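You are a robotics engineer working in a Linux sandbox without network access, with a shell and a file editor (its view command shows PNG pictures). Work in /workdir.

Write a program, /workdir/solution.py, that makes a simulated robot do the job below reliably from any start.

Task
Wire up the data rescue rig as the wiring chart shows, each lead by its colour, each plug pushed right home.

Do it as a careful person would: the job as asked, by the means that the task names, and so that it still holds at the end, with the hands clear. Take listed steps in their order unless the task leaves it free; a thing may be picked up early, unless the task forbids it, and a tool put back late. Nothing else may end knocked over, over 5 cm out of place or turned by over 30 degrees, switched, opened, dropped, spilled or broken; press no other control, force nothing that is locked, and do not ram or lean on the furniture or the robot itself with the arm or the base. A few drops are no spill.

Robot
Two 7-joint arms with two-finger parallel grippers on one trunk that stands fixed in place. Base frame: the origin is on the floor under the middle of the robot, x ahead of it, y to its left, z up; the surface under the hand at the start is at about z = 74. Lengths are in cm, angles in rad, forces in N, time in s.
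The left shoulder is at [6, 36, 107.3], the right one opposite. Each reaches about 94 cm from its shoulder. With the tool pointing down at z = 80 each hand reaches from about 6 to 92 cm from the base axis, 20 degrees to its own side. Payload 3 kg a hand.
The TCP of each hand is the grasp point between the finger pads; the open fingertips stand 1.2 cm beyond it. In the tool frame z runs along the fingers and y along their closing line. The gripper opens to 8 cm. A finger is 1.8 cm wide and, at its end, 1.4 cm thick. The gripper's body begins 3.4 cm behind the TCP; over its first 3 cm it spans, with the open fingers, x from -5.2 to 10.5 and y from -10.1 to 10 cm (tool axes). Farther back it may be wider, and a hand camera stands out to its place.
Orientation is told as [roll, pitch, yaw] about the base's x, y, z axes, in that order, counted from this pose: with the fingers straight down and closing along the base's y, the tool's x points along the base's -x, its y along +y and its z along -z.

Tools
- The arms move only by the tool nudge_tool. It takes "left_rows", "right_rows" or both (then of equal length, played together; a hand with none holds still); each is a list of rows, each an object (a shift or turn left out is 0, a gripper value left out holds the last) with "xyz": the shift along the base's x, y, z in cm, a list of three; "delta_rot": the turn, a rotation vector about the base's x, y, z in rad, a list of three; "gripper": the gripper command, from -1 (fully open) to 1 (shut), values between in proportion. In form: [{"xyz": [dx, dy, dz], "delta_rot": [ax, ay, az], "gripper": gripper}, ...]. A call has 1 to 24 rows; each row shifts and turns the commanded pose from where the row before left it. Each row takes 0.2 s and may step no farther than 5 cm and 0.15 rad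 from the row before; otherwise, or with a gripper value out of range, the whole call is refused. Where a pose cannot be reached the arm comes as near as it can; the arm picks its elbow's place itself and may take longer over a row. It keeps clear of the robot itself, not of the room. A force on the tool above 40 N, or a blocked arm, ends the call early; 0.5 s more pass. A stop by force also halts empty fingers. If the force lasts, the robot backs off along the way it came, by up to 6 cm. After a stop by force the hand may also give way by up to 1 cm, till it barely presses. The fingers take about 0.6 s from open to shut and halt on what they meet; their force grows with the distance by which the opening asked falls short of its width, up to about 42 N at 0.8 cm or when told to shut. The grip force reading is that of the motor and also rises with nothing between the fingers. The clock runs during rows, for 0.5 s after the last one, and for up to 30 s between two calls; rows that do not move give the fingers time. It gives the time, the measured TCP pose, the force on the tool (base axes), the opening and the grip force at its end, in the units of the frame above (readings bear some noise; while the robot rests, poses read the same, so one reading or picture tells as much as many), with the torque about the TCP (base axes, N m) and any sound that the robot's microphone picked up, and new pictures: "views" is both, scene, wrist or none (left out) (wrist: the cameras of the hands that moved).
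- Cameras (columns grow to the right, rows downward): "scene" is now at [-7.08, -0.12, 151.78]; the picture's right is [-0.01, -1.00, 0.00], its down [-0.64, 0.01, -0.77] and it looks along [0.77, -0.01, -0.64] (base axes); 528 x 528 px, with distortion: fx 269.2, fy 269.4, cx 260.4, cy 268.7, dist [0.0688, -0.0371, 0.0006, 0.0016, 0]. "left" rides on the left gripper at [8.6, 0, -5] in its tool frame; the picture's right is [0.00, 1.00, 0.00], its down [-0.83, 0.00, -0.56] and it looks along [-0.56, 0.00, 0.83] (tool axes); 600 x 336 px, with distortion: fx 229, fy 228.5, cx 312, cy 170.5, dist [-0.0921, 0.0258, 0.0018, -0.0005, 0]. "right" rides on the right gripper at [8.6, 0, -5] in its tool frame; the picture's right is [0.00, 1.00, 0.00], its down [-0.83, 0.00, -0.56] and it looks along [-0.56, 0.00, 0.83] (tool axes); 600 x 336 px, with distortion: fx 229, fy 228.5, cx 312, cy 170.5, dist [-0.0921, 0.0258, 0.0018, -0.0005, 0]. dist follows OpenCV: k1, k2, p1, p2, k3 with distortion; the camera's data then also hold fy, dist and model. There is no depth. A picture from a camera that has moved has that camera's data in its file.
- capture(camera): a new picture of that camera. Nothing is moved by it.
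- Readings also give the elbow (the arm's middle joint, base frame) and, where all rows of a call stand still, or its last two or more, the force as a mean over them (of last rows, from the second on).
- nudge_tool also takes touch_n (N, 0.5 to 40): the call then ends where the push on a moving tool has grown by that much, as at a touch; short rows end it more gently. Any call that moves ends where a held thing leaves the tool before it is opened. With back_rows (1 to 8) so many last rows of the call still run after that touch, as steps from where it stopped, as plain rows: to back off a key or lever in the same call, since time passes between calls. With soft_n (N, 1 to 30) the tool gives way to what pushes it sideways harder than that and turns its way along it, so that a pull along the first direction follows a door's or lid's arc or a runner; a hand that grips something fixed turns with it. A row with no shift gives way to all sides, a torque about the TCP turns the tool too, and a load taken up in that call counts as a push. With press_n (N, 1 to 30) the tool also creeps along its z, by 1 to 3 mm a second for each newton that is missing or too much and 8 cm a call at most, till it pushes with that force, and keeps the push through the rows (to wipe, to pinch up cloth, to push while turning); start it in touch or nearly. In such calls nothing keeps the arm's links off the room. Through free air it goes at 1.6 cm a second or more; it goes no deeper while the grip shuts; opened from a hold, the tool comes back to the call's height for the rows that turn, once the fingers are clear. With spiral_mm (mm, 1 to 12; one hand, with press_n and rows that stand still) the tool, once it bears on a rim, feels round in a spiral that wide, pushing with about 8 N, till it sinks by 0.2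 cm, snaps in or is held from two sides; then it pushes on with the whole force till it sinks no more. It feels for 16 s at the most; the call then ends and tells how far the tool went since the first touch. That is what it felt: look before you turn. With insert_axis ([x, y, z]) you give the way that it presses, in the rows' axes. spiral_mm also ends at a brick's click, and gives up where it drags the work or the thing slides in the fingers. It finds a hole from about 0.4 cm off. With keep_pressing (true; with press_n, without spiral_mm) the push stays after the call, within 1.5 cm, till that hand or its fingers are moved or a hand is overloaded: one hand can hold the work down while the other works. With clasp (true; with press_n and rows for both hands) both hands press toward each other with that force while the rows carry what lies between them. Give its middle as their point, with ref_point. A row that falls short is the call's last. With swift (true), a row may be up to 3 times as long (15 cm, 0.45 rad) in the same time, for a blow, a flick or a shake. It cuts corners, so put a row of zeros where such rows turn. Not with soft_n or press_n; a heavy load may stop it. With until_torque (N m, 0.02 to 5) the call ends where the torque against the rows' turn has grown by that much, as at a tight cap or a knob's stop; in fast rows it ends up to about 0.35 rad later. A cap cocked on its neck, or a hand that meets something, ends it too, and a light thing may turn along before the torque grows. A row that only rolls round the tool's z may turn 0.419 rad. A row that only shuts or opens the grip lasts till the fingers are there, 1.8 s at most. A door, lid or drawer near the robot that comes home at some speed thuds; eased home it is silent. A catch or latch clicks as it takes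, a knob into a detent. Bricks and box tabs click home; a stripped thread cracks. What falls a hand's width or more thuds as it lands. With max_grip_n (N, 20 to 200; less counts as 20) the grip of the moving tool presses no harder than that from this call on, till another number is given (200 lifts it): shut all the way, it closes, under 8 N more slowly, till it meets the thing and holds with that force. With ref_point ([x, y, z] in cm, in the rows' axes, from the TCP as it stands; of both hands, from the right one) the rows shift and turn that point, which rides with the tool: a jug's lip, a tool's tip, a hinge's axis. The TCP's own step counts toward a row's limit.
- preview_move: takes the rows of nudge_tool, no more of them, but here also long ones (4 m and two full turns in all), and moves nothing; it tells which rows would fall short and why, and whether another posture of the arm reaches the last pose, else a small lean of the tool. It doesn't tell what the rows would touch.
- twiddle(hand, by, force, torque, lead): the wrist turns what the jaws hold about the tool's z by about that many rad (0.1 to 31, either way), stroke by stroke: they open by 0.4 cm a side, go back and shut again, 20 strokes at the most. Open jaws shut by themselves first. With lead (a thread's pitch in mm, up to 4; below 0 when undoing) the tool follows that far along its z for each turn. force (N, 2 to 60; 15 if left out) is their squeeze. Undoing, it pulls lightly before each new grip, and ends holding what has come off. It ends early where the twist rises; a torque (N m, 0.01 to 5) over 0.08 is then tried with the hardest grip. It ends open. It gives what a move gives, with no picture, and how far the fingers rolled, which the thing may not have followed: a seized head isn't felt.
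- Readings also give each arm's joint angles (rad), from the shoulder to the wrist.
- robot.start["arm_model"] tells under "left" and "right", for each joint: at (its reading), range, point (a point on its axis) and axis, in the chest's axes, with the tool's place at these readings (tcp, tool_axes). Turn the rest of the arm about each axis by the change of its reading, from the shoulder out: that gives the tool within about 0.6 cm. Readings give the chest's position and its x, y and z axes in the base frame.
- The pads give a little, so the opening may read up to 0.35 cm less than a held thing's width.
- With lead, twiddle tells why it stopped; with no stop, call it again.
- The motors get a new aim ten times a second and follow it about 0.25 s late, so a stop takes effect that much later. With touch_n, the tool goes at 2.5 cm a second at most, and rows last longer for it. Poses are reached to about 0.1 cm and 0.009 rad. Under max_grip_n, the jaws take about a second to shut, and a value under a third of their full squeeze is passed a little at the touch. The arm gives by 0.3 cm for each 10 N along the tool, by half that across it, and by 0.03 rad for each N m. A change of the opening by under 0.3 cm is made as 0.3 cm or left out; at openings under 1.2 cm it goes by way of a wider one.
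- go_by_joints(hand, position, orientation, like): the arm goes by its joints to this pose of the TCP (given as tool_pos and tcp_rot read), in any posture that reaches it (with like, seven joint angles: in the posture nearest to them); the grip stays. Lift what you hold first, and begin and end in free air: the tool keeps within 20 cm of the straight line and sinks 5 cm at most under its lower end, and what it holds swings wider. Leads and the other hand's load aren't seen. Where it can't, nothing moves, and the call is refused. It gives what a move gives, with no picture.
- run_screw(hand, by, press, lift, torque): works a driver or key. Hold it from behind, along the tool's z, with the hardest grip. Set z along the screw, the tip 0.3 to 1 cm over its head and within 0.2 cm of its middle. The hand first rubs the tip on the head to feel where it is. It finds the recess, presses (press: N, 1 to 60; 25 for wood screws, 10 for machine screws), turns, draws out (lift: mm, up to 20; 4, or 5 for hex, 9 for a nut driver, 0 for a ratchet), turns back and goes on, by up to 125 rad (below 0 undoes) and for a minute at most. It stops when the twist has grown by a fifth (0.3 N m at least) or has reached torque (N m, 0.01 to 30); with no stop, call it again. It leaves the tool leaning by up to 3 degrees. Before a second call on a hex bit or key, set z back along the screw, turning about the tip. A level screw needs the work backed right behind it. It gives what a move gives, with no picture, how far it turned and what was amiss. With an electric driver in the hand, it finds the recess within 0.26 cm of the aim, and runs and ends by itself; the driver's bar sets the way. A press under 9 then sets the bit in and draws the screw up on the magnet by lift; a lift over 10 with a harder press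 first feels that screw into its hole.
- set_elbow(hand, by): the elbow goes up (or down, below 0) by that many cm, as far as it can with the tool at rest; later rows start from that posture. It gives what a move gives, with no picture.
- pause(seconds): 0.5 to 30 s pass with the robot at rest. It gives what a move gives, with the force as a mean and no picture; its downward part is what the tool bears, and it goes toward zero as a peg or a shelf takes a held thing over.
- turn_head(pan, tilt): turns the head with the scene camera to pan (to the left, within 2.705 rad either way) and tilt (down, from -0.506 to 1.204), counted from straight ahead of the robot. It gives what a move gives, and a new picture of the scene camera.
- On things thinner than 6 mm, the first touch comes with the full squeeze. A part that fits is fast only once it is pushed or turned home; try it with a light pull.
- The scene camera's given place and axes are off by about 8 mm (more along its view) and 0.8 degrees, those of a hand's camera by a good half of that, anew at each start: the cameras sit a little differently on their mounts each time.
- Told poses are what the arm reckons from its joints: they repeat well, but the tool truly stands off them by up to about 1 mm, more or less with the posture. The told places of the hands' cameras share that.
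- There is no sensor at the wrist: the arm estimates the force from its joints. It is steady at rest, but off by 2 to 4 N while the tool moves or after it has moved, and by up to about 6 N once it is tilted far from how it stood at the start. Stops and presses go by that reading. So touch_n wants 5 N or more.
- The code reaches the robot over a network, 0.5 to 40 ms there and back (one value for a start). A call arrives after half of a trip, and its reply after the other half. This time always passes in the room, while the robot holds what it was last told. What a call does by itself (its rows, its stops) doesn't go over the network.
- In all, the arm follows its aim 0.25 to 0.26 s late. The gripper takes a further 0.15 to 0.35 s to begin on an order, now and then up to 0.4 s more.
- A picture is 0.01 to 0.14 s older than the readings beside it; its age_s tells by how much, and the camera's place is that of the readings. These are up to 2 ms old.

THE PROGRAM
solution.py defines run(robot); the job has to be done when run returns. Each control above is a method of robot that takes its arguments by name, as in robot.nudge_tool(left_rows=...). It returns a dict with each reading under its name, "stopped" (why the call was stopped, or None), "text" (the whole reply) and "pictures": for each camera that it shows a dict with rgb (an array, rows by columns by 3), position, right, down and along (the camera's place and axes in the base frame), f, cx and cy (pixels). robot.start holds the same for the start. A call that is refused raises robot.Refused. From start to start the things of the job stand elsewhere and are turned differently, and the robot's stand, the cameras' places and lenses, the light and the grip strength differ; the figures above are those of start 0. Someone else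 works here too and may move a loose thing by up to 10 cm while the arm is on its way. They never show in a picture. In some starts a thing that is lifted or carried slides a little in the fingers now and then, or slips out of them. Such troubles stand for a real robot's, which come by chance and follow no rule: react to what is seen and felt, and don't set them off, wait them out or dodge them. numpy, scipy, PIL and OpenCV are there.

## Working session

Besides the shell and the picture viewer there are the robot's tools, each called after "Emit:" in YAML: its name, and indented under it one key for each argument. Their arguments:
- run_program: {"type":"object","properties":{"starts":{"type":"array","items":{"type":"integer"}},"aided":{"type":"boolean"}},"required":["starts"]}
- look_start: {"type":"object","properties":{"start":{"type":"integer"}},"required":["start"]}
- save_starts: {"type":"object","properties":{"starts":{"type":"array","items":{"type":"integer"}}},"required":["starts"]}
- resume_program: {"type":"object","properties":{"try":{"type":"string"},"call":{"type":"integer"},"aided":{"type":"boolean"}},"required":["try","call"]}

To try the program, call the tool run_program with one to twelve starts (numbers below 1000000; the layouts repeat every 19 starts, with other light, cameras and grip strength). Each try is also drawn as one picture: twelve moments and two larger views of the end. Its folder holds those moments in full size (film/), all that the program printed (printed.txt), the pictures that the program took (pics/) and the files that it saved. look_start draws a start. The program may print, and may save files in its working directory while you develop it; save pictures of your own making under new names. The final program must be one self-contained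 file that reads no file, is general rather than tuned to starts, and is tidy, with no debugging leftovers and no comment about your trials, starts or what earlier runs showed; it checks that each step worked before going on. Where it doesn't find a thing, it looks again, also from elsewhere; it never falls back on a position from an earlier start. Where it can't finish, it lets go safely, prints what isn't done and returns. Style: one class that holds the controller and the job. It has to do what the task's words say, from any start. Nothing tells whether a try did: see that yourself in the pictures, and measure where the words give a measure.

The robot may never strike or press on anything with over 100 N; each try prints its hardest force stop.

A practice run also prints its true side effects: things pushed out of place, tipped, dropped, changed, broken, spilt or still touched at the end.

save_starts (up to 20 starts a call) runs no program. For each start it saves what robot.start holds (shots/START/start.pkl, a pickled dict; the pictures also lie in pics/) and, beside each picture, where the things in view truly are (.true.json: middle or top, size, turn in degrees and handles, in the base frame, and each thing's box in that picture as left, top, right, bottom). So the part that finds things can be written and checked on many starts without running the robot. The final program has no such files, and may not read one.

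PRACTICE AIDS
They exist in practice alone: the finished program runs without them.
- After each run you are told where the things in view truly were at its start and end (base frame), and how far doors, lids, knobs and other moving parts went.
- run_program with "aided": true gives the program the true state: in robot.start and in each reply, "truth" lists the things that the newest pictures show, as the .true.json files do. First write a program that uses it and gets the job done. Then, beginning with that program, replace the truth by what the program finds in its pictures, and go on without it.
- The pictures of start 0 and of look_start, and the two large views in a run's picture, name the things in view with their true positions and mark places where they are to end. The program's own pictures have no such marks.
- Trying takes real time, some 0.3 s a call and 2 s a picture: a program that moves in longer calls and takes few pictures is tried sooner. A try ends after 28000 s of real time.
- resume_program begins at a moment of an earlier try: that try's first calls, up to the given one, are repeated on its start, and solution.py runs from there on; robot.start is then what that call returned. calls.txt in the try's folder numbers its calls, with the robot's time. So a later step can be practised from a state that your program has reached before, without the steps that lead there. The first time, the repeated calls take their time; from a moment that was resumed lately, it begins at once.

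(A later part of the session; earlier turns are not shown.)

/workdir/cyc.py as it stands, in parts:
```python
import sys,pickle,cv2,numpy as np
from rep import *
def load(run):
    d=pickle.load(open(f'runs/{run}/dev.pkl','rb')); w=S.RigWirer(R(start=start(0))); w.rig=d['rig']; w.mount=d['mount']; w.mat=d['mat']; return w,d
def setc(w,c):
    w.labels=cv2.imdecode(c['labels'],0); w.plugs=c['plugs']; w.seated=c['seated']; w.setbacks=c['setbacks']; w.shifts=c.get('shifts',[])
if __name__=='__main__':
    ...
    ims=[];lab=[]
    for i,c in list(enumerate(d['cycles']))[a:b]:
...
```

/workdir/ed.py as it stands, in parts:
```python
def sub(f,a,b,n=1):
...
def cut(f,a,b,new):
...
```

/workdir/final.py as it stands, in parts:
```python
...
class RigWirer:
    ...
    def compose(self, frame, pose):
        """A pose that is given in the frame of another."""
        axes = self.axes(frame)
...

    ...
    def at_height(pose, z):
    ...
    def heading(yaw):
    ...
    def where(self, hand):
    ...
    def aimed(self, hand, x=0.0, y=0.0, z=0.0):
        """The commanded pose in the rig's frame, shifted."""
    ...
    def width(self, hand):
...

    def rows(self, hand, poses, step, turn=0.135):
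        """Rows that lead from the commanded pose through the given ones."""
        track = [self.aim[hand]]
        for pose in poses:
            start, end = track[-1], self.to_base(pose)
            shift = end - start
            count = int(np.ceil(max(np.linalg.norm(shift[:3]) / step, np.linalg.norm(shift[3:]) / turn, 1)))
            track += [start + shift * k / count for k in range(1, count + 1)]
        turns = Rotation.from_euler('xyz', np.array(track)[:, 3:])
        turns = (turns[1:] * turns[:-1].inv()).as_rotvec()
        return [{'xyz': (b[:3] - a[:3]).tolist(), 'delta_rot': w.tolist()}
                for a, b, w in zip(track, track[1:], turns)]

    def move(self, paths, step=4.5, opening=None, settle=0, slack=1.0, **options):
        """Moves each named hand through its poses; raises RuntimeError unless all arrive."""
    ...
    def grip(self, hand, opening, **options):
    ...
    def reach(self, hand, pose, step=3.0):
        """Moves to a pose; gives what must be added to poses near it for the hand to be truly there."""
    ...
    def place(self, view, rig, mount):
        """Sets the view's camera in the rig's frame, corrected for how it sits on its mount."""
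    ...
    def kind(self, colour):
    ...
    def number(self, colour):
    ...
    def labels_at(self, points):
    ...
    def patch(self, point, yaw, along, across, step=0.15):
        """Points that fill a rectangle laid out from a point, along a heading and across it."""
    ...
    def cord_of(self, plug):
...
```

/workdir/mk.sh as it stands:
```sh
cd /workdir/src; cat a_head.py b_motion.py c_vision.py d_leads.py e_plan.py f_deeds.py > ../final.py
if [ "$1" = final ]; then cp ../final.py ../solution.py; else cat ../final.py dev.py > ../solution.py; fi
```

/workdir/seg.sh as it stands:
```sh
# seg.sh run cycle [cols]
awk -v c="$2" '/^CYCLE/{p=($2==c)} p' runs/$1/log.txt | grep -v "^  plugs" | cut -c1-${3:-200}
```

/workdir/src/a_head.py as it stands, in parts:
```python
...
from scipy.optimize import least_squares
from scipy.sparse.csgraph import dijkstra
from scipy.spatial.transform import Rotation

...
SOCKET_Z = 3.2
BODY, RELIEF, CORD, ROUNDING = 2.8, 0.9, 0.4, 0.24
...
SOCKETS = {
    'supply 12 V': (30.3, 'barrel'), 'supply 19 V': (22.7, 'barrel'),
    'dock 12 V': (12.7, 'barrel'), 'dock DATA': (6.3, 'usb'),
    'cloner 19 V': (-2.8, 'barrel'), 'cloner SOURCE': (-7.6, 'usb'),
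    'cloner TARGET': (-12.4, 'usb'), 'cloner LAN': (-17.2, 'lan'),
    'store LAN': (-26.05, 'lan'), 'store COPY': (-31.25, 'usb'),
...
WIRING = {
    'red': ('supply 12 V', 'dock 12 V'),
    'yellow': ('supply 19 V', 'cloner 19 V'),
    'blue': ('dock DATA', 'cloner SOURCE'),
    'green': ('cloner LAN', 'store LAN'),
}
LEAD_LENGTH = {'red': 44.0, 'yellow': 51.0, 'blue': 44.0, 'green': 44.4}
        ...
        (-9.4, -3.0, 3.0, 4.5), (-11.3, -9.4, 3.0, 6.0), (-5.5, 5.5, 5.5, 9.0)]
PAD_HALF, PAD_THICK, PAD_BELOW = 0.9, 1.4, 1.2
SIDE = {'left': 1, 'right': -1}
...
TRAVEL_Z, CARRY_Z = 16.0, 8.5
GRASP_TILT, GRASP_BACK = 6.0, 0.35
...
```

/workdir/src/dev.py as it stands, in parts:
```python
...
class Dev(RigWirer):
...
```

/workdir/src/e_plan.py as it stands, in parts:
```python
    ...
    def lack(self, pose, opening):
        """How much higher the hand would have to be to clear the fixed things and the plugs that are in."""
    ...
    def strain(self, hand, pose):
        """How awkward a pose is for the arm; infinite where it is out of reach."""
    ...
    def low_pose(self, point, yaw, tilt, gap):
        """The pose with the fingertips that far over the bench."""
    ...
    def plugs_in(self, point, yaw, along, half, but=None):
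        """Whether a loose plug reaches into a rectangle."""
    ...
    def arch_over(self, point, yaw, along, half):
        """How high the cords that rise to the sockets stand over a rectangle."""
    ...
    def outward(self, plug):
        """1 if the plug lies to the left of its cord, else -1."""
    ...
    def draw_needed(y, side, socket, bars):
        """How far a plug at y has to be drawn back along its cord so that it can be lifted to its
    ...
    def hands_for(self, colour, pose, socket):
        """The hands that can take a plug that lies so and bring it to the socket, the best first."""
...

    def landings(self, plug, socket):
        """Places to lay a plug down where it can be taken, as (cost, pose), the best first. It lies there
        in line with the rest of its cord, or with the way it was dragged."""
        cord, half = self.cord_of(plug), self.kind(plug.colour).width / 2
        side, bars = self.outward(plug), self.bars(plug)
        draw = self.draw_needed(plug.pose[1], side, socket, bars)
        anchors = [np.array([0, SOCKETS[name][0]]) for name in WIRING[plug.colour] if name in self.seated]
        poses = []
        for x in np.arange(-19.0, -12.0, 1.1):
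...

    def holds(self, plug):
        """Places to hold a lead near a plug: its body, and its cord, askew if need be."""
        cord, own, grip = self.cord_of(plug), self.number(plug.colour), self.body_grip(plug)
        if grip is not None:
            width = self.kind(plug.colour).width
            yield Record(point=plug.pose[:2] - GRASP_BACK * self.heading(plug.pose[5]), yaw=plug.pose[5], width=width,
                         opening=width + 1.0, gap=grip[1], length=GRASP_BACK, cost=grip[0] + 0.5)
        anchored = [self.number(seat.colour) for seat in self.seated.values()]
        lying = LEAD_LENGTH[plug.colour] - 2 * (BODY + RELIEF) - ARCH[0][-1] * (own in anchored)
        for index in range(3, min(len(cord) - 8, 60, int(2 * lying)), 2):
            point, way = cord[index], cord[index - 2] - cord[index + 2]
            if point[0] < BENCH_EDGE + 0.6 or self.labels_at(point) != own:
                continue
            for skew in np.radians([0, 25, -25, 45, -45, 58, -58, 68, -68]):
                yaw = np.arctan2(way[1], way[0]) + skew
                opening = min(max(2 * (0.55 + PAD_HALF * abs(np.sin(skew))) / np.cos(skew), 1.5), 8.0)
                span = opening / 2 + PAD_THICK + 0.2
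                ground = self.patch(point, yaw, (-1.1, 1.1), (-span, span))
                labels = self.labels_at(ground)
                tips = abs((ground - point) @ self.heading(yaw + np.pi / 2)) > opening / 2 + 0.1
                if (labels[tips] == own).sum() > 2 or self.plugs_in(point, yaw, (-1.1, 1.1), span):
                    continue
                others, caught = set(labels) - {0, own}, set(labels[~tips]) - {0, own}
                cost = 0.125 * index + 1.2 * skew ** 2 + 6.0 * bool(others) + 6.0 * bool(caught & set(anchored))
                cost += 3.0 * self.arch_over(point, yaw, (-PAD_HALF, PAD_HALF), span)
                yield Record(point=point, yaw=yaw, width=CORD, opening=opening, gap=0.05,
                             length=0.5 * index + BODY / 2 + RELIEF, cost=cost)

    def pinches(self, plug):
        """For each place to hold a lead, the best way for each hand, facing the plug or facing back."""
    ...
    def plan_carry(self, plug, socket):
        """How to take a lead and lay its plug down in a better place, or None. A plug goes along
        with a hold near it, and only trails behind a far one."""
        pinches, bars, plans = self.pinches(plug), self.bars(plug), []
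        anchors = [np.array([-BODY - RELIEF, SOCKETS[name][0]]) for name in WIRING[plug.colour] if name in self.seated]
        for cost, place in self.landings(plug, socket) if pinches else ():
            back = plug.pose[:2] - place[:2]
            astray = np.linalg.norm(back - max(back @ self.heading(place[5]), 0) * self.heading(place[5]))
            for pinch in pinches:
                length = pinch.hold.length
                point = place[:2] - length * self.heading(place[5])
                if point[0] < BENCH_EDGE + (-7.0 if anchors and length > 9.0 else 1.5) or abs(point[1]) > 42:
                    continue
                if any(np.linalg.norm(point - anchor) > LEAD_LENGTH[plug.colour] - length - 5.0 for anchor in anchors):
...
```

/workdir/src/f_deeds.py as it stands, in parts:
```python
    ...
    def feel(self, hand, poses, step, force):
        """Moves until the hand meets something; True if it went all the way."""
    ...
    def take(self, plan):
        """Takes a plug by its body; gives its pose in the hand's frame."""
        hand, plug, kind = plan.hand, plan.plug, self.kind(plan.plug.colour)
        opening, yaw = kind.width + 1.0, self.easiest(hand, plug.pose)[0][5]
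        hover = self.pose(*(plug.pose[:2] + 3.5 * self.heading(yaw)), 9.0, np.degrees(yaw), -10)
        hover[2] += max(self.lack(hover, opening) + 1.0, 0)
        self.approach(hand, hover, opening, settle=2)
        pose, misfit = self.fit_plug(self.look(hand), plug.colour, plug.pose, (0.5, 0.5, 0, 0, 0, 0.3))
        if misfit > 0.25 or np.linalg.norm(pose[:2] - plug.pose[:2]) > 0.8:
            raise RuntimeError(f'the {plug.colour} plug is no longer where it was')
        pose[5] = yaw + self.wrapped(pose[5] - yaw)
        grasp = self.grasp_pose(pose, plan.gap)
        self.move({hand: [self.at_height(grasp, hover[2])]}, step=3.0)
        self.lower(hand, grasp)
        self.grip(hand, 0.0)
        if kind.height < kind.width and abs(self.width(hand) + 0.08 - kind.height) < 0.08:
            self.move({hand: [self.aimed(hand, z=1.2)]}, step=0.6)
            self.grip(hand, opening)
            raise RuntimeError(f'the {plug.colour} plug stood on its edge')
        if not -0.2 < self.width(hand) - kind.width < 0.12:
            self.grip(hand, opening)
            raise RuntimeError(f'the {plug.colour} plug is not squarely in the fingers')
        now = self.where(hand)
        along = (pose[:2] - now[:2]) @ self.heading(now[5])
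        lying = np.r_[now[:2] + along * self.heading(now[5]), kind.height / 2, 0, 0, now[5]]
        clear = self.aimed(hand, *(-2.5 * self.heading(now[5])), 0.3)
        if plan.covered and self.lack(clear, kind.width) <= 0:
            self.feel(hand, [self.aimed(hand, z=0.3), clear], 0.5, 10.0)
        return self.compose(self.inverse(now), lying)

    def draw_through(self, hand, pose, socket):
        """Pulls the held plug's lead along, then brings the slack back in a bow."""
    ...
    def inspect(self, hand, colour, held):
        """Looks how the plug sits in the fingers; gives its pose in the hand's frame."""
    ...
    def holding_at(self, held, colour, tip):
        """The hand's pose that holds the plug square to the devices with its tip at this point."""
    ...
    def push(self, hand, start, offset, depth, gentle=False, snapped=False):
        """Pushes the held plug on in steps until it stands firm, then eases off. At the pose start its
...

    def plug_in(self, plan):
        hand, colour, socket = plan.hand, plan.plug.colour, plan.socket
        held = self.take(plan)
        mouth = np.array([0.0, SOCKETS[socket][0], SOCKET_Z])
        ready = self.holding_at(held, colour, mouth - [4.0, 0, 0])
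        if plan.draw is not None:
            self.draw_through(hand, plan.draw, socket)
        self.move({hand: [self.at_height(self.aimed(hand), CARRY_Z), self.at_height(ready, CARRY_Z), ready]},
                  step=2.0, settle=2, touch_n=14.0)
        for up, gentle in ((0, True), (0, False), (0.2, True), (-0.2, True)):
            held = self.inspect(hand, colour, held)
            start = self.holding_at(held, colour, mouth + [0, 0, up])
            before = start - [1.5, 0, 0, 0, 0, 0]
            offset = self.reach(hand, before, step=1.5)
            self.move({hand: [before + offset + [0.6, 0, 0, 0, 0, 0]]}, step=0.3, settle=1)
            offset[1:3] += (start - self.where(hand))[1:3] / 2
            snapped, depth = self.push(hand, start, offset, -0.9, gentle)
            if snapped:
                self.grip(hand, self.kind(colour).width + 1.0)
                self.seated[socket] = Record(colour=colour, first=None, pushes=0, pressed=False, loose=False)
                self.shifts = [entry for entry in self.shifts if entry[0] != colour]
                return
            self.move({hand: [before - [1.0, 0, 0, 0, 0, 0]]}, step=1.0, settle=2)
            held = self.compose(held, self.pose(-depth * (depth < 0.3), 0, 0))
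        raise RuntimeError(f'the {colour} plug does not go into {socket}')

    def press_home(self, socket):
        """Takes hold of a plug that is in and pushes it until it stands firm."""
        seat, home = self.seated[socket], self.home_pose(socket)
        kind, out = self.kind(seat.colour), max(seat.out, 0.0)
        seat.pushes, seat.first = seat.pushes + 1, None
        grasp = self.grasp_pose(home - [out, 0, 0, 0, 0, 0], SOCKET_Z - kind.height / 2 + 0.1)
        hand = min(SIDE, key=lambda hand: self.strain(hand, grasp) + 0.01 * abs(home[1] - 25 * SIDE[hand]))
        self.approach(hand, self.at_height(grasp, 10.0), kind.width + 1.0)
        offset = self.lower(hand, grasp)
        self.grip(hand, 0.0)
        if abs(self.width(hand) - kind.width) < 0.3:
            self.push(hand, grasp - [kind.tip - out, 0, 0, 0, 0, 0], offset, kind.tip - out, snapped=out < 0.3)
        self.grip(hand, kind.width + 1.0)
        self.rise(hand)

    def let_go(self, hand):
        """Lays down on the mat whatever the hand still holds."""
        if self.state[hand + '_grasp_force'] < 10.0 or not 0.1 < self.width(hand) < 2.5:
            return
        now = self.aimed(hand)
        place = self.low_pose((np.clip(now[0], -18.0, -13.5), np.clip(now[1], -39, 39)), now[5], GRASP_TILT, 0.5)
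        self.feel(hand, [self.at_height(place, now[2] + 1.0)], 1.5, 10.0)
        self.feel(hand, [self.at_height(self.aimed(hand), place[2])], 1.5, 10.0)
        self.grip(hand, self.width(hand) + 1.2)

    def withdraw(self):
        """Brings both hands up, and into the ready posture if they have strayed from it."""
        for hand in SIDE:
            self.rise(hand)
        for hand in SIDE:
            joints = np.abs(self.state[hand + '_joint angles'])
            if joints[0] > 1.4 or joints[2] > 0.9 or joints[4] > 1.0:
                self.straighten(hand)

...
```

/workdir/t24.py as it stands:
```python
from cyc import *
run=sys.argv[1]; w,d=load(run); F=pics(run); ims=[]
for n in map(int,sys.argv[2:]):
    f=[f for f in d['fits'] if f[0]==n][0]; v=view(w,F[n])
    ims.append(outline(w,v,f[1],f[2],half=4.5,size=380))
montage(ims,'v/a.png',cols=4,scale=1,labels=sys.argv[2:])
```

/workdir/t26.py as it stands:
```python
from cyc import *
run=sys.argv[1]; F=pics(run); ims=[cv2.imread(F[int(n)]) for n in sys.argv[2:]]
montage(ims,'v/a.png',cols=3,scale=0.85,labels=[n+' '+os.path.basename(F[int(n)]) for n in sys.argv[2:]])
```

```bash
cd /workdir; bash seg.sh 016_start70 16 170 | head -14; grep -h "fit pic" runs/01[3-6]_*/log.txt | grep " 0.6 \| 0.5 \| 0.65 " | awk '{print $NF}' | sort -n | uniq -c | tail -12; python t24.py 016_start74 20 37; python t26.py 016_start70 91 92 93 94 95 96 >/dev/null; cp v/a.png v/b.png;  python t24.py 016_start74 20 37
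```

```text
CYCLE 16 t 549.1 pic 87 cpu 0.0 seats g-0.03/0.10 r0.05/0.14 r-0.13/0.15 g-0.09/0.06 y-0.04/0.10 y-0.01/0.09
  PLAN grasp blue [-17.03   9.42   0.5    0.     0.    81.94] cost 0.5 {'socket': 'dock DATA', 'hand': 'right', 'gap': 0.15, 'draw': array([-16.  ,  22.  ,  11.69,   0.  
     553.7 left [-30.94  66.51  29.85  -0.23  -0.92  -0.21] lag [-0.62  0.5   0.15] F [ 1. -1.  0.] 7.98 [ 0.1 -0.6 -0.6  2.6 -0.4  1.  -0.3]  
     557.2 right [-16.3   12.88   8.91   0.29  10.08  82.01] lag [-0.24  0.01  0.09] F [-0. -1.  2.] 2.72 [ 0.6  0.6  0.1  1.9 -0.2  0.8 -0.5]  
   fit pic 91 blue guess [-17.03   9.42   0.5    0.     0.    81.94] -> [-16.97   9.55   0.5    0.     0.    82.44] 0.18
     558.6 right [-16.8    9.18   8.83  -0.11  -5.9   82.47] lag [-0.21  0.03  0.17] F [-0. -1.  1.] 2.72 [ 0.4  0.5  0.2  2.2 -0.1  0.4 -0.8]  
     559.8 right [-16.79   9.22   3.9    0.    -5.9   82.47] lag [-0.22 -0.01  0.14] F [-2. -1.  2.] 2.72 [ 0.4  0.6  0.2  2.1 -0.1  0.4 -0.8]  
     562.3 right [-17.02   9.21   1.44   0.    -5.9   82.58] lag [-0.22 -0.01  0.14] F [-1. -0.  1.] 2.72 [ 0.4  0.6  0.2  2.1 -0.1  0.3 -0.7]  
     grip right 1.79 41.2  
     573.2 right [-15.73  21.98  11.62  -0.11  -6.19  90.03] lag [-0.27  0.02  0.07] F [-2. -0.  2.] 1.79 [ 0.5  0.6  0.3  1.8 -0.1  0.7 -0.7]  
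     577.4 right [-10.79   6.31   9.93   0.    -6.13   0.02] lag [-0.21 -0.01  0.07] F [-0.  3.  1.] 1.79 [ 0.7  0.5 -0.2  2.1  0.   0.5  0.6]  
     582.4 right [-6.4   6.25  4.08  0.63 -6.07 -0.1 ] lag [-0.24  0.05  0.06] F [-3.  0.  3.] 1.79 [ 0.6  0.7 -0.1  1.9  0.1  0.5  0.5]  
   fit pic 92 blue guess [-6.05  6.25  3.14  0.11 -0.17 -0.08] -> [-6.05  6.32  3.14  0.11 -0.17 -0.08] 0.31
   fit pic 92 blue guess [-6.05  6.25  3.14  0.11 -0.17 -0.08] -> [-6.05  6.32  3.43  0.11 -0.58 -0.08] 0.2
     52 0.11
     58 0.12
     42 0.13
     46 0.14
     13 0.15
      7 0.16
      2 0.17
      1 0.18
      1 0.19
      2 0.2
      1 0.24
      2 0.26
```

View /workdir/v/a.png

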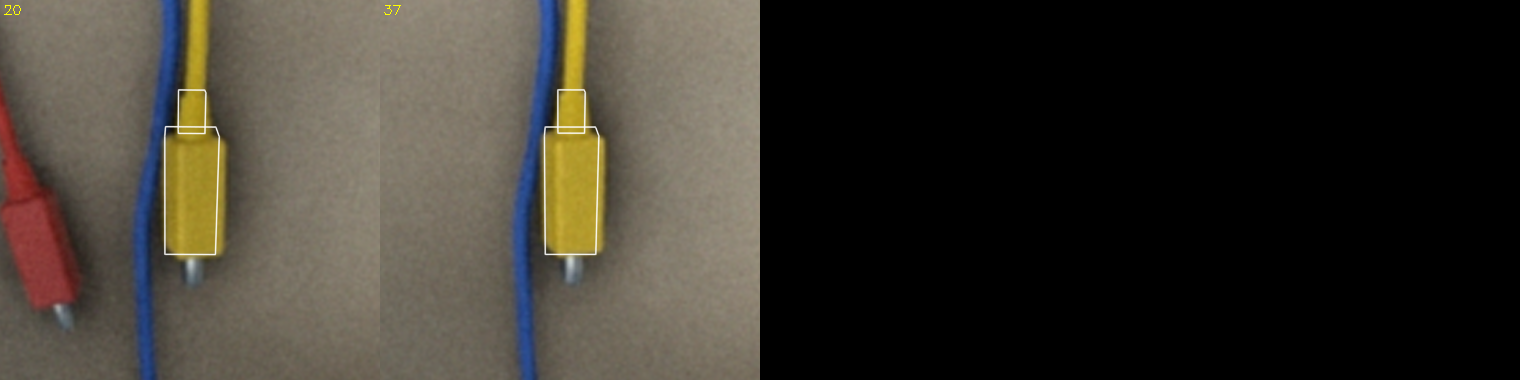

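```bash
cd /workdir; grep -h TROUBLE runs/01[3-6]_*/log.txt | sed 's/\(red\|yellow\|blue\|green\)/C/; s/\(left\|right\)/H/g; s/row [0-9]*/row/; s/[0-9.]* N/x N/' | cut -c1-110 | sort | uniq -c | sort -rn; grep -l "fell short" runs/0*/log.txt; grep -c straighten runs/01[56]_*/log.txt | grep -v ":0"; grep -B3 -A3 "fell short" runs/01[2-5]*/log.txt | cut -c1-200 | head -30
```

```text
     30   TROUBLE the C lead is not in the fingers
     21   TROUBLE the C plug stood on its edge
     16   TROUBLE the C plug has slipped
      7   TROUBLE the H hand did not get down to its place
      2   TROUBLE the H hand fell short
      2   TROUBLE the C plug is no longer where it was
      2   TROUBLE stopped in row (H hand): the force on the tool passed its limit at x N (the readings are from after 
      1   TROUBLE the C plug has turned in the fingers
      1   TROUBLE the C plug does not go into store LAN
      1   TROUBLE the C plug does not go into dock DATA
      1   TROUBLE the C cord is not in the fingers
      1   TROUBLE stopped in row (H hand): the held thing H the tool; the commanded pose is now the measuC one
      1   TROUBLE stopped in row (H hand): the force on the tool changed by as much as was asked; the commanded pose n
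runs/010_start0/log.txt
runs/011_start9/log.txt
runs/014_start40/log.txt
runs/016_start70/log.txt
runs/015_start57/log.txt:1
runs/015_start59/log.txt:2
runs/015_start60/log.txt:2
runs/015_start61/log.txt:2
runs/015_start65/log.txt:2
runs/015_start75/log.txt:5
runs/016_start66/log.txt:6
runs/016_start67/log.txt:1
runs/016_start69/log.txt:2
runs/016_start71/log.txt:1
runs/016_start72/log.txt:1
runs/016_start73/log.txt:2
runs/016_start74/log.txt:1
runs/016_start94/log.txt:1
runs/014_start40/log.txt-     1080.1 left [-12.58   8.08   1.38   0.   -10.2    0.44] lag [ 0.19  0.16 -0.03] F [-1.  1. -1.] 0.0 [ 0.3  0.5 -0.   2.4 -0.8  0.1  1.1]  
runs/014_start40/log.txt-     1081.2 left [-11.98   8.11   4.33   0.11 -10.2    0.44] lag [0.19 0.13 0.02] F [-1. -1. -0.] 0.0 [ 0.2  0.4  0.1  2.4 -0.8  0.1  1. ]  
runs/014_start40/log.txt-     1082.7 left [-12.03   8.09  16.    -0.06 -10.2    0.56] lag [0.24 0.15 0.  ] F [-1.  2. -0.] 0.0 [-0.1  0.1  0.4  2.5 -0.3  0.4  0.6]  
runs/014_start40/log.txt:  TROUBLE the right hand fell short
runs/014_start40/log.txt-CYCLE 42 t 1088.9 pic 192 cpu 0.0 seats r-0.09/0.14 y0.08/0.10 r-0.04/0.14 b-0.03/0.10 g-0.01/0.10 g-0.11/0.07
runs/014_start40/log.txt-  plugs [('y', -13.2, 11.7, 86.0, 0.17), ('b', -12.5, -6.4, 12.6, 0.11)]
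runs/014_start40/log.txt-  PLAN grasp yellow [-13.19  11.66   0.6    0.     0.    85.95] cost 1.0 {'socket': 'cloner 19 V', 'hand': 'left', 'gap': 0.15, 'draw': None}
```

```bash
cd /workdir; cat src/dev1.py | cut -c1-200; cat ed.py; grep -c "not in the fingers" runs/01[3-6]_*/log.txt | grep -v ":0"; grep -n "CYCLE 1[0-2] " runs/016_start66/log.txt | cut -c1-50; awk '$2>425 && $2<436' runs/016_start66/calls.txt
```

```text
def run(robot):
    import time
    w=RigWirer(robot); t=time.time()
    def J(): print(w.state['time'],round(time.time()-t,1),w.state['left_joint angles'],w.state['right_joint angles'])
    J(); print(w.calibrate(),w.rig.round(3),{h:m.round(3).tolist() for h,m in w.mount.items()}); J()
    w.survey(); J()
    for p in w.plugs: print(p.colour,w.to_base(p.pose)[:2].round(2),np.degrees(w.to_base(p.pose)[5]).round(1),round(p.misfit,2),round(float(p.score),2))
    for h in SIDE: w.straighten(h); J()
def sub(f,a,b,n=1):
    s=open('/workdir/src/'+f).read(); assert s.count(a)>=1,(f,a); open('/workdir/src/'+f,'w').write(s.replace(a,b) if n==0 else s.replace(a,b,n))
def cut(f,a,b,new):
    s=open('/workdir/src/'+f).read(); i=s.index(a); j=s.index(b,i) if b else len(s); open('/workdir/src/'+f,'w').write(s[:i]+new+s[j:])
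runs/013_start37/log.txt:1
runs/014_start40/log.txt:27
runs/016_start66/log.txt:3
205:CYCLE 10 t 395.4 pic 60 cpu 0.0 seats r-0.09/0
223:CYCLE 11 t 434.3 pic 66 cpu 0.4 seats r-0.11/0
241:CYCLE 12 t 468.7 pic 72 cpu 0.4 seats r-0.12/0
255 426.6 s nudge_tool
256 427.7 s nudge_tool
257 429.4 s nudge_tool
258 432.3 s nudge_tool
259 432.3 s capture
260 432.4 s capture
261 434.3 s nudge_tool
262 434.3 s capture
263 434.3 s capture
```

```bash
cd /workdir; cp -r src src_016; cat > e1.py <<'E'
from ed import *
cut('e_plan.py','    def landings(self','    def holds(self','''    def landing_cost(self, plug, socket, pose):
        """How ill a place suits a plug that is to be taken from there; infinite if it cannot be."""
        point, yaw, half = pose[:2], pose[5], self.kind(plug.colour).width / 2
        hands = self.hands_for(plug.colour, pose, socket)
        if not hands or self.plugs_in(point, yaw, (-3.5, 3.0), half + 2.6, plug):
            return np.inf
        around = self.patch(point, yaw, (-3.5, 3.0), (-half - 2.6, half + 2.6), 0.3)
        labels = self.labels_at(around)
        other = (labels > 0) & (labels != self.number(plug.colour))
        aside = abs((around - point) @ self.heading(yaw + np.pi / 2))
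        cost = 1.5 * (other & (aside < half + 0.3)).any() + 0.7 * (other & (aside < half + 1.0)).any()
        cost += 0.4 * other.any() + 3.0 * (self.arch_over(point, yaw, (-3.0, 2.5), half + 2.4) > 1.2)
        cost += 0.3 * max(point[0] + 13.5, 0) + 0.3 * max(-17.0 - point[0], 0) + 0.5 * hands[0][0]
        return cost + 0.02 * abs(point[1] - SOCKETS[socket][0])

    def anchors(self, colour):
        """Where the cord of a lead leaves those of its plugs that are in."""
        return [np.array([-BODY - RELIEF, SOCKETS[name][0]]) for name in WIRING[colour] if name in self.seated]

    def landings(self, plug, socket):
        """Places to lay a plug down where it can be taken, as (cost, pose), the best first. It lies there
        in line with the rest of its cord, or with the way it was dragged."""
        cord, side, bars = self.cord_of(plug), self.outward(plug), self.bars(plug)
        draw = self.draw_needed(plug.pose[1], side, socket, bars)
        tethers = [(end, max(np.linalg.norm(plug.pose[:2] - end), 31.0)) for end in self.anchors(plug.colour)]
        places = []
        for x in np.arange(-19.0, -12.0, 1.1):
            for inward in np.arange(-6.0, max(16.0, draw + 5.0) + 0.1):
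                point = np.array([x, plug.pose[1] - side * inward])
                way, back = point - cord[:45 + int(2 * max(inward, 0))][-1], plug.pose[:2] - point
                if (abs(point[1]) > 39 or np.linalg.norm(back) < 3
                        or any(np.linalg.norm(point - end) > length for end, length in tethers)):
                    continue
                cost = 0.1 * np.linalg.norm(back) + 5.0 * (self.draw_needed(point[1], side, socket, bars) > 0)
                yaws = [(np.clip(np.arctan2(way[1], way[0]), -1.6, 1.6), cost)]
                if back @ self.heading(plug.pose[5]) > -2.0:
                    yaws.append((np.arctan2(back[1], back[0]), cost + 1.0))
                for yaw, cost in yaws:
                    pose = np.r_[point, 0.6, 0, 0, yaw]
                    places.append((cost + self.landing_cost(plug, socket, pose), pose))
        return sorted((place for place in places if np.isfinite(place[0])), key=lambda place: place[0])

    def plan_stretch(self, hand, plug, socket):
        """Where to lay a held plug down so that its cord lies straight behind it, or None."""
        ends = self.anchors(plug.colour)
        ends += [other.pose[:2] for other in self.plugs if other.colour == plug.colour and other is not plug]
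        places = []
        for end in ends[:1]:
            for point in self.patch((0, 0), 0, (-17.0, -13.5), (-38.0, 38.0), 1.5):
                slack = LEAD_LENGTH[plug.colour] - 11.0 - np.linalg.norm(point - end)
                yaw = np.copysign(1.4, point[1] - end[1])
                pose = self.low_pose(point, yaw, GRASP_TILT, 0.5)
                if 0 < slack < 12.0 and self.lack(pose, 3.0) <= 0:
                    cost = self.landing_cost(plug, socket, np.r_[point, 0.6, 0, 0, yaw]) + self.strain(hand, pose)
                    places.append((cost + 0.4 * slack, pose))
        cost, pose = min(places, key=lambda place: place[0], default=(np.inf, None))
        return pose if np.isfinite(cost) else None

''')
sub('e_plan.py','''        pinches, bars, plans = self.pinches(plug), self.bars(plug), []
        anchors = [np.array([-BODY - RELIEF, SOCKETS[name][0]]) for name in WIRING[plug.colour] if name in self.seated]
''','''        pinches, bars, anchors, plans = self.pinches(plug), self.bars(plug), self.anchors(plug.colour), []
''')
sub('f_deeds.py','if misfit > 0.25 or np.linalg.norm(pose[:2] - plug.pose[:2]) > 0.8:','if misfit > 0.35 or np.linalg.norm(pose[:2] - plug.pose[:2]) > 0.8:')
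sub('f_deeds.py','''        if kind.height < kind.width and abs(self.width(hand) + 0.08 - kind.height) < 0.08:''','''        if kind.height < kind.width and abs(self.thickness(hand) - kind.height) < 0.09:''')
sub('f_deeds.py','''        if not -0.2 < self.width(hand) - kind.width < 0.12:''','''        if abs(self.thickness(hand) - kind.width) > 0.1:''')
sub('b_motion.py','''    def rows(self''','''    def thickness(self, hand):
        """The width of what the fingers hold, with the give of their pads allowed for."""
        return self.width(hand) + PAD_GIVE * self.state[hand + '_grasp_force']

    def rows(self''')
sub('a_head.py','PAD_HALF, PAD_THICK, PAD_BELOW = 0.9, 1.4, 1.2','PAD_HALF, PAD_THICK, PAD_BELOW, PAD_GIVE = 0.9, 1.4, 1.2, 0.0025')
sub('a_head.py','from scipy.sparse.csgraph import dijkstra\n','')
cut('f_deeds.py','    def plug_in(self','    def press_home(self','''    def insert(self, hand, colour, socket, held):
        """Pushes the held plug into its socket until it snaps home, and lets go of it."""
        mouth = np.array([0.0, SOCKETS[socket][0], SOCKET_Z])
        for up, gentle in ((0, True), (0, False), (0.2, True), (-0.2, True)):
            held = self.inspect(hand, colour, held)
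            start = self.holding_at(held, colour, mouth + [0, 0, up])
            before = start - [1.5, 0, 0, 0, 0, 0]
            offset = self.reach(hand, before, step=1.5)
            self.move({hand: [before + offset + [0.6, 0, 0, 0, 0, 0]]}, step=0.3, settle=1)
            offset[1:3] += (start - self.where(hand))[1:3] / 2
            snapped, depth = self.push(hand, start, offset, -0.9, gentle)
            if snapped:
                self.grip(hand, self.kind(colour).width + 1.0)
                self.seated[socket] = Record(colour=colour, first=None, pushes=0, pressed=False, loose=False)
                self.shifts = [entry for entry in self.shifts if entry[0] != colour]
                return
            self.move({hand: [before - [1.0, 0, 0, 0, 0, 0]]}, step=1.0, settle=2)
            held = self.compose(held, self.pose(-depth * (depth < 0.3), 0, 0))
        raise RuntimeError(f'the {colour} plug does not go into {socket}')

    def plug_in(self, plan):
        """Takes a plug to its socket. One that will not go in is laid down with its cord straight,
        so that no loop is left to prop it up."""
        hand, colour, socket = plan.hand, plan.plug.colour, plan.socket
        held = self.take(plan)
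        ready = self.holding_at(held, colour, [-4.0, SOCKETS[socket][0], SOCKET_Z])
        if plan.draw is not None:
            self.draw_through(hand, plan.draw, socket)
        self.move({hand: [self.at_height(self.aimed(hand), CARRY_Z), self.at_height(ready, CARRY_Z), ready]},
                  step=2.0, settle=2, touch_n=14.0)
        try:
            self.insert(hand, colour, socket, held)
        except RuntimeError:
            self.let_go(hand, self.plan_stretch(hand, plan.plug, socket))
            raise

''')
cut('f_deeds.py','    def let_go(self','    def withdraw(self','''    def let_go(self, hand, place=None):
        """Lays down whatever the hand still holds, at that place or on the mat nearby."""
        if self.state[hand + '_grasp_force'] < 10.0 or not 0.1 < self.width(hand) < 2.5:
            return
        now = self.aimed(hand)
        near = self.low_pose((np.clip(now[0], -18.0, -13.5), np.clip(now[1], -39, 39)), now[5], GRASP_TILT, 0.5)
        path = [self.at_height(near, now[2] + 1.0)]
        if place is not None:
            path = [self.at_height(pose, CARRY_Z) for pose in (near, place)]
        self.feel(hand, path, 1.5, 10.0)
        self.feel(hand, [self.at_height(self.aimed(hand), near[2])], 1.5, 10.0)
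        self.grip(hand, self.width(hand) + 1.2)

''')
E
python e1.py; bash mk.sh
cat > mkres.py <<'E'
# mkres.py RUN CYCLE [ncycles] : solution.py that takes up the state of that cycle
import sys,pickle
run,c=sys.argv[1],int(sys.argv[2]); n=int(sys.argv[3]) if len(sys.argv)>3 else 99
d=pickle.load(open(f'runs/{run}/dev.pkl','rb')); cy=d['cycles'][c]
extra=f'''
def _cal(s):
    s.rig=np.array({d['rig'].tolist()}); s.mount={{k:np.array(v) for k,v in { {k:v.tolist() for k,v in d['mount'].items()} }.items()}}
    s.mat={{k:np.array(v,np.float32) for k,v in { {k:v.tolist() for k,v in d['mat'].items()} }.items()}}
    s.seated={{k:Record(colour=v,first=None,pushes=0,pressed=False,loose=False) for k,v in { {k:v.colour for k,v in cy['seated'].items()} }.items()}}
    return True
Dev.calibrate=_cal
_st=Dev.step
Dev.step=lambda s: s.cyc<{n} and _st(s)
'''
open('solution.py','w').write(open('final.py').read()+open('src/dev.py').read()+extra)
import re
t=[float(l.split()[3]) for l in open(f'runs/{run}/log.txt') if l.startswith(f'CYCLE {c} ')][0]
print([l.strip() for l in open(f'runs/{run}/calls.txt') if t-8<float(l.split()[1])<t+0.1])
E
python t22.py 016_start66 016_start70 016_start74 2>&1 | tail -20 | cut -c1-200; python mkres.py 016_start66 11
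```

```text
84 0
['255 426.6 s nudge_tool', '256 427.7 s nudge_tool', '257 429.4 s nudge_tool', '258 432.3 s nudge_tool', '259 432.3 s capture', '260 432.4 s capture', '261 434.3 s nudge_tool', '262 434.3 s capture', '263 434.3 s capture']
```

Emit:
resume_program:
  try: "016_start66"
  call: 257

```text
start 66: the program ran to its end; ended at 1116 s after 382 calls; force stops 0; side effects: none; picture: runs/017_start66/film.png
truly, at the start (base frame, cm): red lead middle [50.9, 6.2, 74.5]; red plug middle [57.8, 27.1, 74.6], turned -15.0 degrees; red plug middle [46.3, -15.1, 74.6], turned 180.0 degrees; yellow lead middle [45.3, -1.9, 74.3]; yellow plug middle [46.5, 23.6, 74.6], turned -3.0 degrees; yellow plug middle [44.1, -27.4, 74.6], turned 177.0 degrees; blue lead middle [47.2, -14.4, 74.3]; blue plug middle [37.6, 2.7, 72.3], turned 66.0 degrees; blue plug middle [47.0, -35.5, 74.5], turned 167.0 degrees; green lead middle [58.8, -16.5, 74.3]; green plug middle [60.6, 5.7, 74.6], turned -5.0 degrees; green plug middle [57.0, -38.6, 74.6], turned 175.0 degrees; lithium cell middle [56.5, -64.7, 75.3], turned -90.0 degrees; lithium cell middle [61.7, -64.7, 75.3], turned 90.0 degrees; lithium cell middle [66.9, -64.7, 75.3], turned -90.0 degrees; lithium cell middle [56.5, -74.3, 75.3], turned 90.0 degrees
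truly, at the end (base frame, cm): red lead middle [51.2, 11.3, 75.5]; red plug middle [62.2, 20.3, 77.2], turned -90.0 degrees; red plug middle [62.2, 2.7, 77.2], turned -90.0 degrees; yellow lead middle [50.3, 0.4, 75.4]; yellow plug middle [62.2, 12.7, 77.2], turned -90.0 degrees; yellow plug middle [62.2, -12.8, 77.2], turned -90.0 degrees; blue lead middle [53.5, -14.1, 75.9]; blue plug middle [62.2, -17.6, 77.2], turned -90.0 degrees; blue plug middle [62.2, -3.7, 77.2], turned -90.0 degrees; green lead middle [51.0, -33.7, 75.6]; green plug middle [62.4, -27.2, 77.2], turned -90.0 degrees; green plug middle [62.4, -36.1, 77.2], turned -90.0 degrees; soft brush middle [50.0, 46.3, 79.9], turned -90.0 degrees; swab tube middle [56.6, 46.3, 79.7], turned -90.0 degrees; screen cleaner middle [53.3, 39.7, 79.6], turned -90.0 degrees; lithium cell middle [56.5, -64.7, 75.3], turned -90.0 degrees
Trying again: the blue plug has slipped
Trying again: the blue plug has slipped
Trying again: the blue plug has slipped
Trying again: the blue lead is not in the fingers
Trying again: the blue plug has slipped
Trying again: the blue plug has slipped
Trying again: the green plug stood on its edge
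Trying again: the right hand did not get down to its place
All eight plugs are home.
 0:g-b! 1:g-b! 2:g-b! 3:c-b! 4:B-b 5:r-g 6:d-g. 7:g-b! 8:g-b! 9:g-g! 10:c-b! 11:g-b. 12:c-g 13:g-g. p0.07 p0.07 p0.02 p0.03 p0.05 p-0.01 p-0.05 p-0.02
```

```bash
cd /workdir; for c in 0 1 2; do bash seg.sh 017_start66 $c 150 | grep -v "left \[" ; done; ls runs/017_start66/pics | head -3;  ls runs/017_start66/pics | wc -l; python t26.py 017_start66 3 4 5 7 9 10 11 13 15 16 17 21
```

```text
CYCLE 0 t 434.1 pic 0 cpu 0.0 seats r-0.09/0.14 y-0.08/0.10 b-0.14/0.13 y-0.04/0.10 r-0.04/0.13
  PLAN grasp blue [-13.11  -9.04   0.5    0.     0.    18.57] cost 0.5 {'socket': 'cloner SOURCE', 'hand': 'right', 'gap': 0.42, 'draw': None, 'covere
     441.0 right [-9.81 -7.94  9.   -0.4   9.97 18.35] lag [0.01 0.01 0.  ] F [-2.  1.  2.] 2.67 [-0.3  0.5  0.7  2.2 -0.4  0.8  0.3]  
   fit pic 4 blue guess [-13.11  -9.04   0.5    0.     0.    18.57] -> [-13.04  -9.06   0.5    0.     0.    19.06] 0.12
     442.2 right [-13.39  -9.17   8.96  -0.23  -6.02  18.7 ] lag [ 0.02 -0.    0.04] F [-2.  0. -1.] 2.67 [-0.3  0.3  0.6  2.5 -0.6  0.3  0.5]  
     443.4 right [-13.29  -9.16   4.34  -0.23  -5.9   18.7 ] lag [-0.08 -0.01 -0.03] F [-3. -0.  1.] 2.67 [-0.2  0.5  0.4  2.5 -0.8  0.2  0.7]  
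     445.9 right [-13.4   -9.18   1.67  -0.23  -5.9   18.7 ] lag [-0.05 -0.01  0.01] F [-0. -1. -1.] 2.67 [-0.1  0.5  0.3  2.4 -0.9  0.2  0.7]  
     grip right 1.65 25.3  
     455.1 right [-6.67 -7.61  4.39 -0.17 -5.73  0.13] lag [-0.01  0.01 -0.01] F [-1.  0.  0.] 1.65 [-0.1  0.6  0.4  2.2 -0.7  0.4  0.9]  
   fit pic 5 blue guess [-6.29 -7.61  3.21  0.06  0.17  0.14] -> [-6.29 -8.16  3.21  0.06  0.17  0.14] 0.6
   fit pic 5 blue guess [-6.29 -7.61  3.21  0.06  0.17  0.14] -> [-6.29 -7.94  3.48  0.06  1.68  0.14] 0.5
     466.0 right [-14.72 -24.59   8.53  -0.17  -6.19 -80.37] lag [ 0.06  0.   -0.03] F [-1. -0. -0.] 1.65 [-0.2  0.2  0.2  2.6 -0.4  0.4  1.8]  
     469.3 right [-14.71 -24.65   1.82  -0.17  -6.13 -80.31] lag [ 0.05  0.06 -0.03] F [-1.  0.  0.] 1.65 [ 0.   0.4 -0.   2.6 -0.5  0.2  1.9]  
     grip right 2.84 0.0  
  TROUBLE the blue plug has slipped
     471.9 right [-14.7  -24.65  15.96  -0.29  -6.13 -80.31] lag [0.04 0.06 0.04] F [-1. -0. -1.] 2.84 [ 0.  -0.   0.   2.6 -0.2  0.5  1.6]  
CYCLE 1 t 477.1 pic 6 cpu 0.0 seats r-0.11/0.13 y-0.08/0.10 b-0.13/0.11 y-0.06/0.11 r-0.01/0.13
  PLAN grasp blue [-14.57 -24.77   0.5    0.     0.   -78.94] cost 0.0 {'socket': 'cloner SOURCE', 'hand': 'right', 'gap': 0.15, 'draw': None, 'covere
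     485.8 right [-13.88 -28.19   9.04  -0.52  10.2  -79.22] lag [-0.02 -0.01 -0.04] F [-1.  0.  0.] 2.71 [-0.1  0.2  0.   2.6  0.4  0.5  1. ]  
   fit pic 10 blue guess [-14.57 -24.77   0.5    0.     0.   -78.94] -> [-14.47 -25.05   0.5    0.     0.   -80.19] 0.12
     487.8 right [-14.53 -24.81   8.98  -0.11  -6.02 -80.37] lag [0.   0.1  0.02] F [-1. -2.  1.] 2.71 [ 0.2  0.2 -0.2  2.6 -0.2  0.3  1.6]  
     489.0 right [-14.53 -24.83   3.99  -0.11  -6.02 -80.37] lag [0.   0.12 0.05] F [-0. -1.  2.] 2.71 [ 0.2  0.3 -0.2  2.6 -0.2  0.2  1.7]  
     491.5 right [-14.53 -24.71   1.53  -0.11  -6.02 -80.37] lag [ 0.    0.13 -0.04] F [-2.  0.  1.] 2.71 [ 0.2  0.4 -0.2  2.6 -0.2  0.1  1.7]  
     grip right 1.68 24.5  
     505.6 right [-6.64 -7.78  4.25 -0.52 -6.02 -0.21] lag [-0.01  0.18 -0.02] F [-2.  0.  1.] 1.65 [ 0.2  0.5  0.1  2.3 -0.4  0.3  0.7]  
   fit pic 11 blue guess [-6.29 -7.79  3.22 -0.4  -0.   -0.25] -> [-6.29 -7.63  3.22 -0.4  -0.   -0.25] 0.98
   fit pic 11 blue guess [-6.29 -7.79  3.22 -0.4  -0.   -0.25] -> [-6.29 -8.06  4.57 -0.4  -0.32 -0.25] 0.43
     516.5 right [-14.64 -24.77   8.48  -0.29  -5.79 -80.08] lag [-0.02  0.18  0.02] F [-1.  0.  0.] 1.65 [ 0.2  0.2 -0.2  2.6 -0.2  0.3  1.6]  
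     519.8 right [-14.63 -24.8    1.83  -0.17  -5.79 -80.08] lag [-0.03  0.21 -0.04] F [-1. -0.  1.] 1.65 [ 0.2  0.4 -0.2  2.6 -0.2  0.2  1.7]  
     grip right 2.87 0.0  
  TROUBLE the blue plug has slipped
     522.6 right [-14.64 -24.83  16.01  -0.17  -5.79 -80.48] lag [-0.02  0.24 -0.01] F [-1. -0. -0.] 2.87 [ 0.2 -0.  -0.2  2.6 -0.2  0.5  1.6]  
CYCLE 2 t 529.1 pic 12 cpu 0.0 seats r-0.11/0.13 y-0.09/0.09 b-0.15/0.12 y-0.04/0.11 r-0.01/0.13
  PLAN grasp blue [-14.55 -24.81   0.5    0.     0.   -78.26] cost 3.0 {'socket': 'cloner SOURCE', 'hand': 'right', 'gap': 0.15, 'draw': None, 'covere
     537.0 right [-13.83 -28.3    9.    -0.17  10.03 -78.31] lag [-0.    0.07  0.  ] F [-0. -1.  0.] 2.67 [ 0.1  0.2 -0.2  2.6  0.4  0.5  0.9]  
   fit pic 16 blue guess [-14.55 -24.81   0.5    0.     0.   -78.26] -> [-14.39 -25.07   0.5    0.     0.   -79.91] 0.12
     538.4 right [-14.44 -24.75   9.    -0.11  -6.02 -80.08] lag [-0.01  0.03  0.  ] F [-1. -0.  1.] 2.67 [ 0.4  0.2 -0.4  2.6 -0.1  0.3  1.6]  
     539.5 right [-14.44 -24.81   3.97  -0.11  -5.9  -80.08] lag [-0.01  0.09  0.07] F [-2. -1.  0.] 2.67 [ 0.4  0.3 -0.3  2.6 -0.   0.2  1.5]  
     542.0 right [-14.44 -24.74   1.58  -0.11  -5.9  -80.08] lag [-0.02  0.1  -0.07] F [-1.  0.  0.] 2.67 [ 0.3  0.4 -0.3  2.6  0.   0.1  1.5]  
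     grip right 1.65 25.0  
     556.1 right [-6.62 -7.62  4.22 -0.29 -5.9  -0.21] lag [-0.02  0.02  0.03] F [-1. -2.  1.] 1.65 [ 0.3  0.5  0.   2.3 -0.2  0.3  0.5]  
   fit pic 17 blue guess [-6.28 -7.62  3.17 -0.17 -0.   -0.23] -> [-6.28 -7.47  3.17 -0.17 -0.   -0.23] 1.01
   fit pic 17 blue guess [-6.28 -7.62  3.17 -0.17 -0.   -0.23] -> [-6.28 -8.17  4.66 -0.17  0.79 -0.23] 0.43
     567.0 right [-14.69 -24.65   8.54  -0.4   -5.9  -80.2 ] lag [ 0.03  0.06 -0.04] F [-1.  0.  1.] 1.65 [ 0.4  0.2 -0.4  2.6 -0.1  0.3  1.6]  
     570.3 right [-14.64 -24.67   1.87  -0.29  -5.9  -80.2 ] lag [-0.02  0.08 -0.08] F [-1. -1.  0.] 1.65 [ 0.4  0.4 -0.3  2.6  0.   0.2  1.5]  
     grip right 2.87 0.2  
  TROUBLE the blue plug has slipped
     573.2 right [-14.7  -24.68  16.    -0.29  -5.9  -80.2 ] lag [0.04 0.09 0.  ] F [-1. -0. -0.] 2.87 [ 0.5 -0.  -0.4  2.6 -0.2  0.6  1.6]  
296_left.json
296_left.png
297_right.json
162
```

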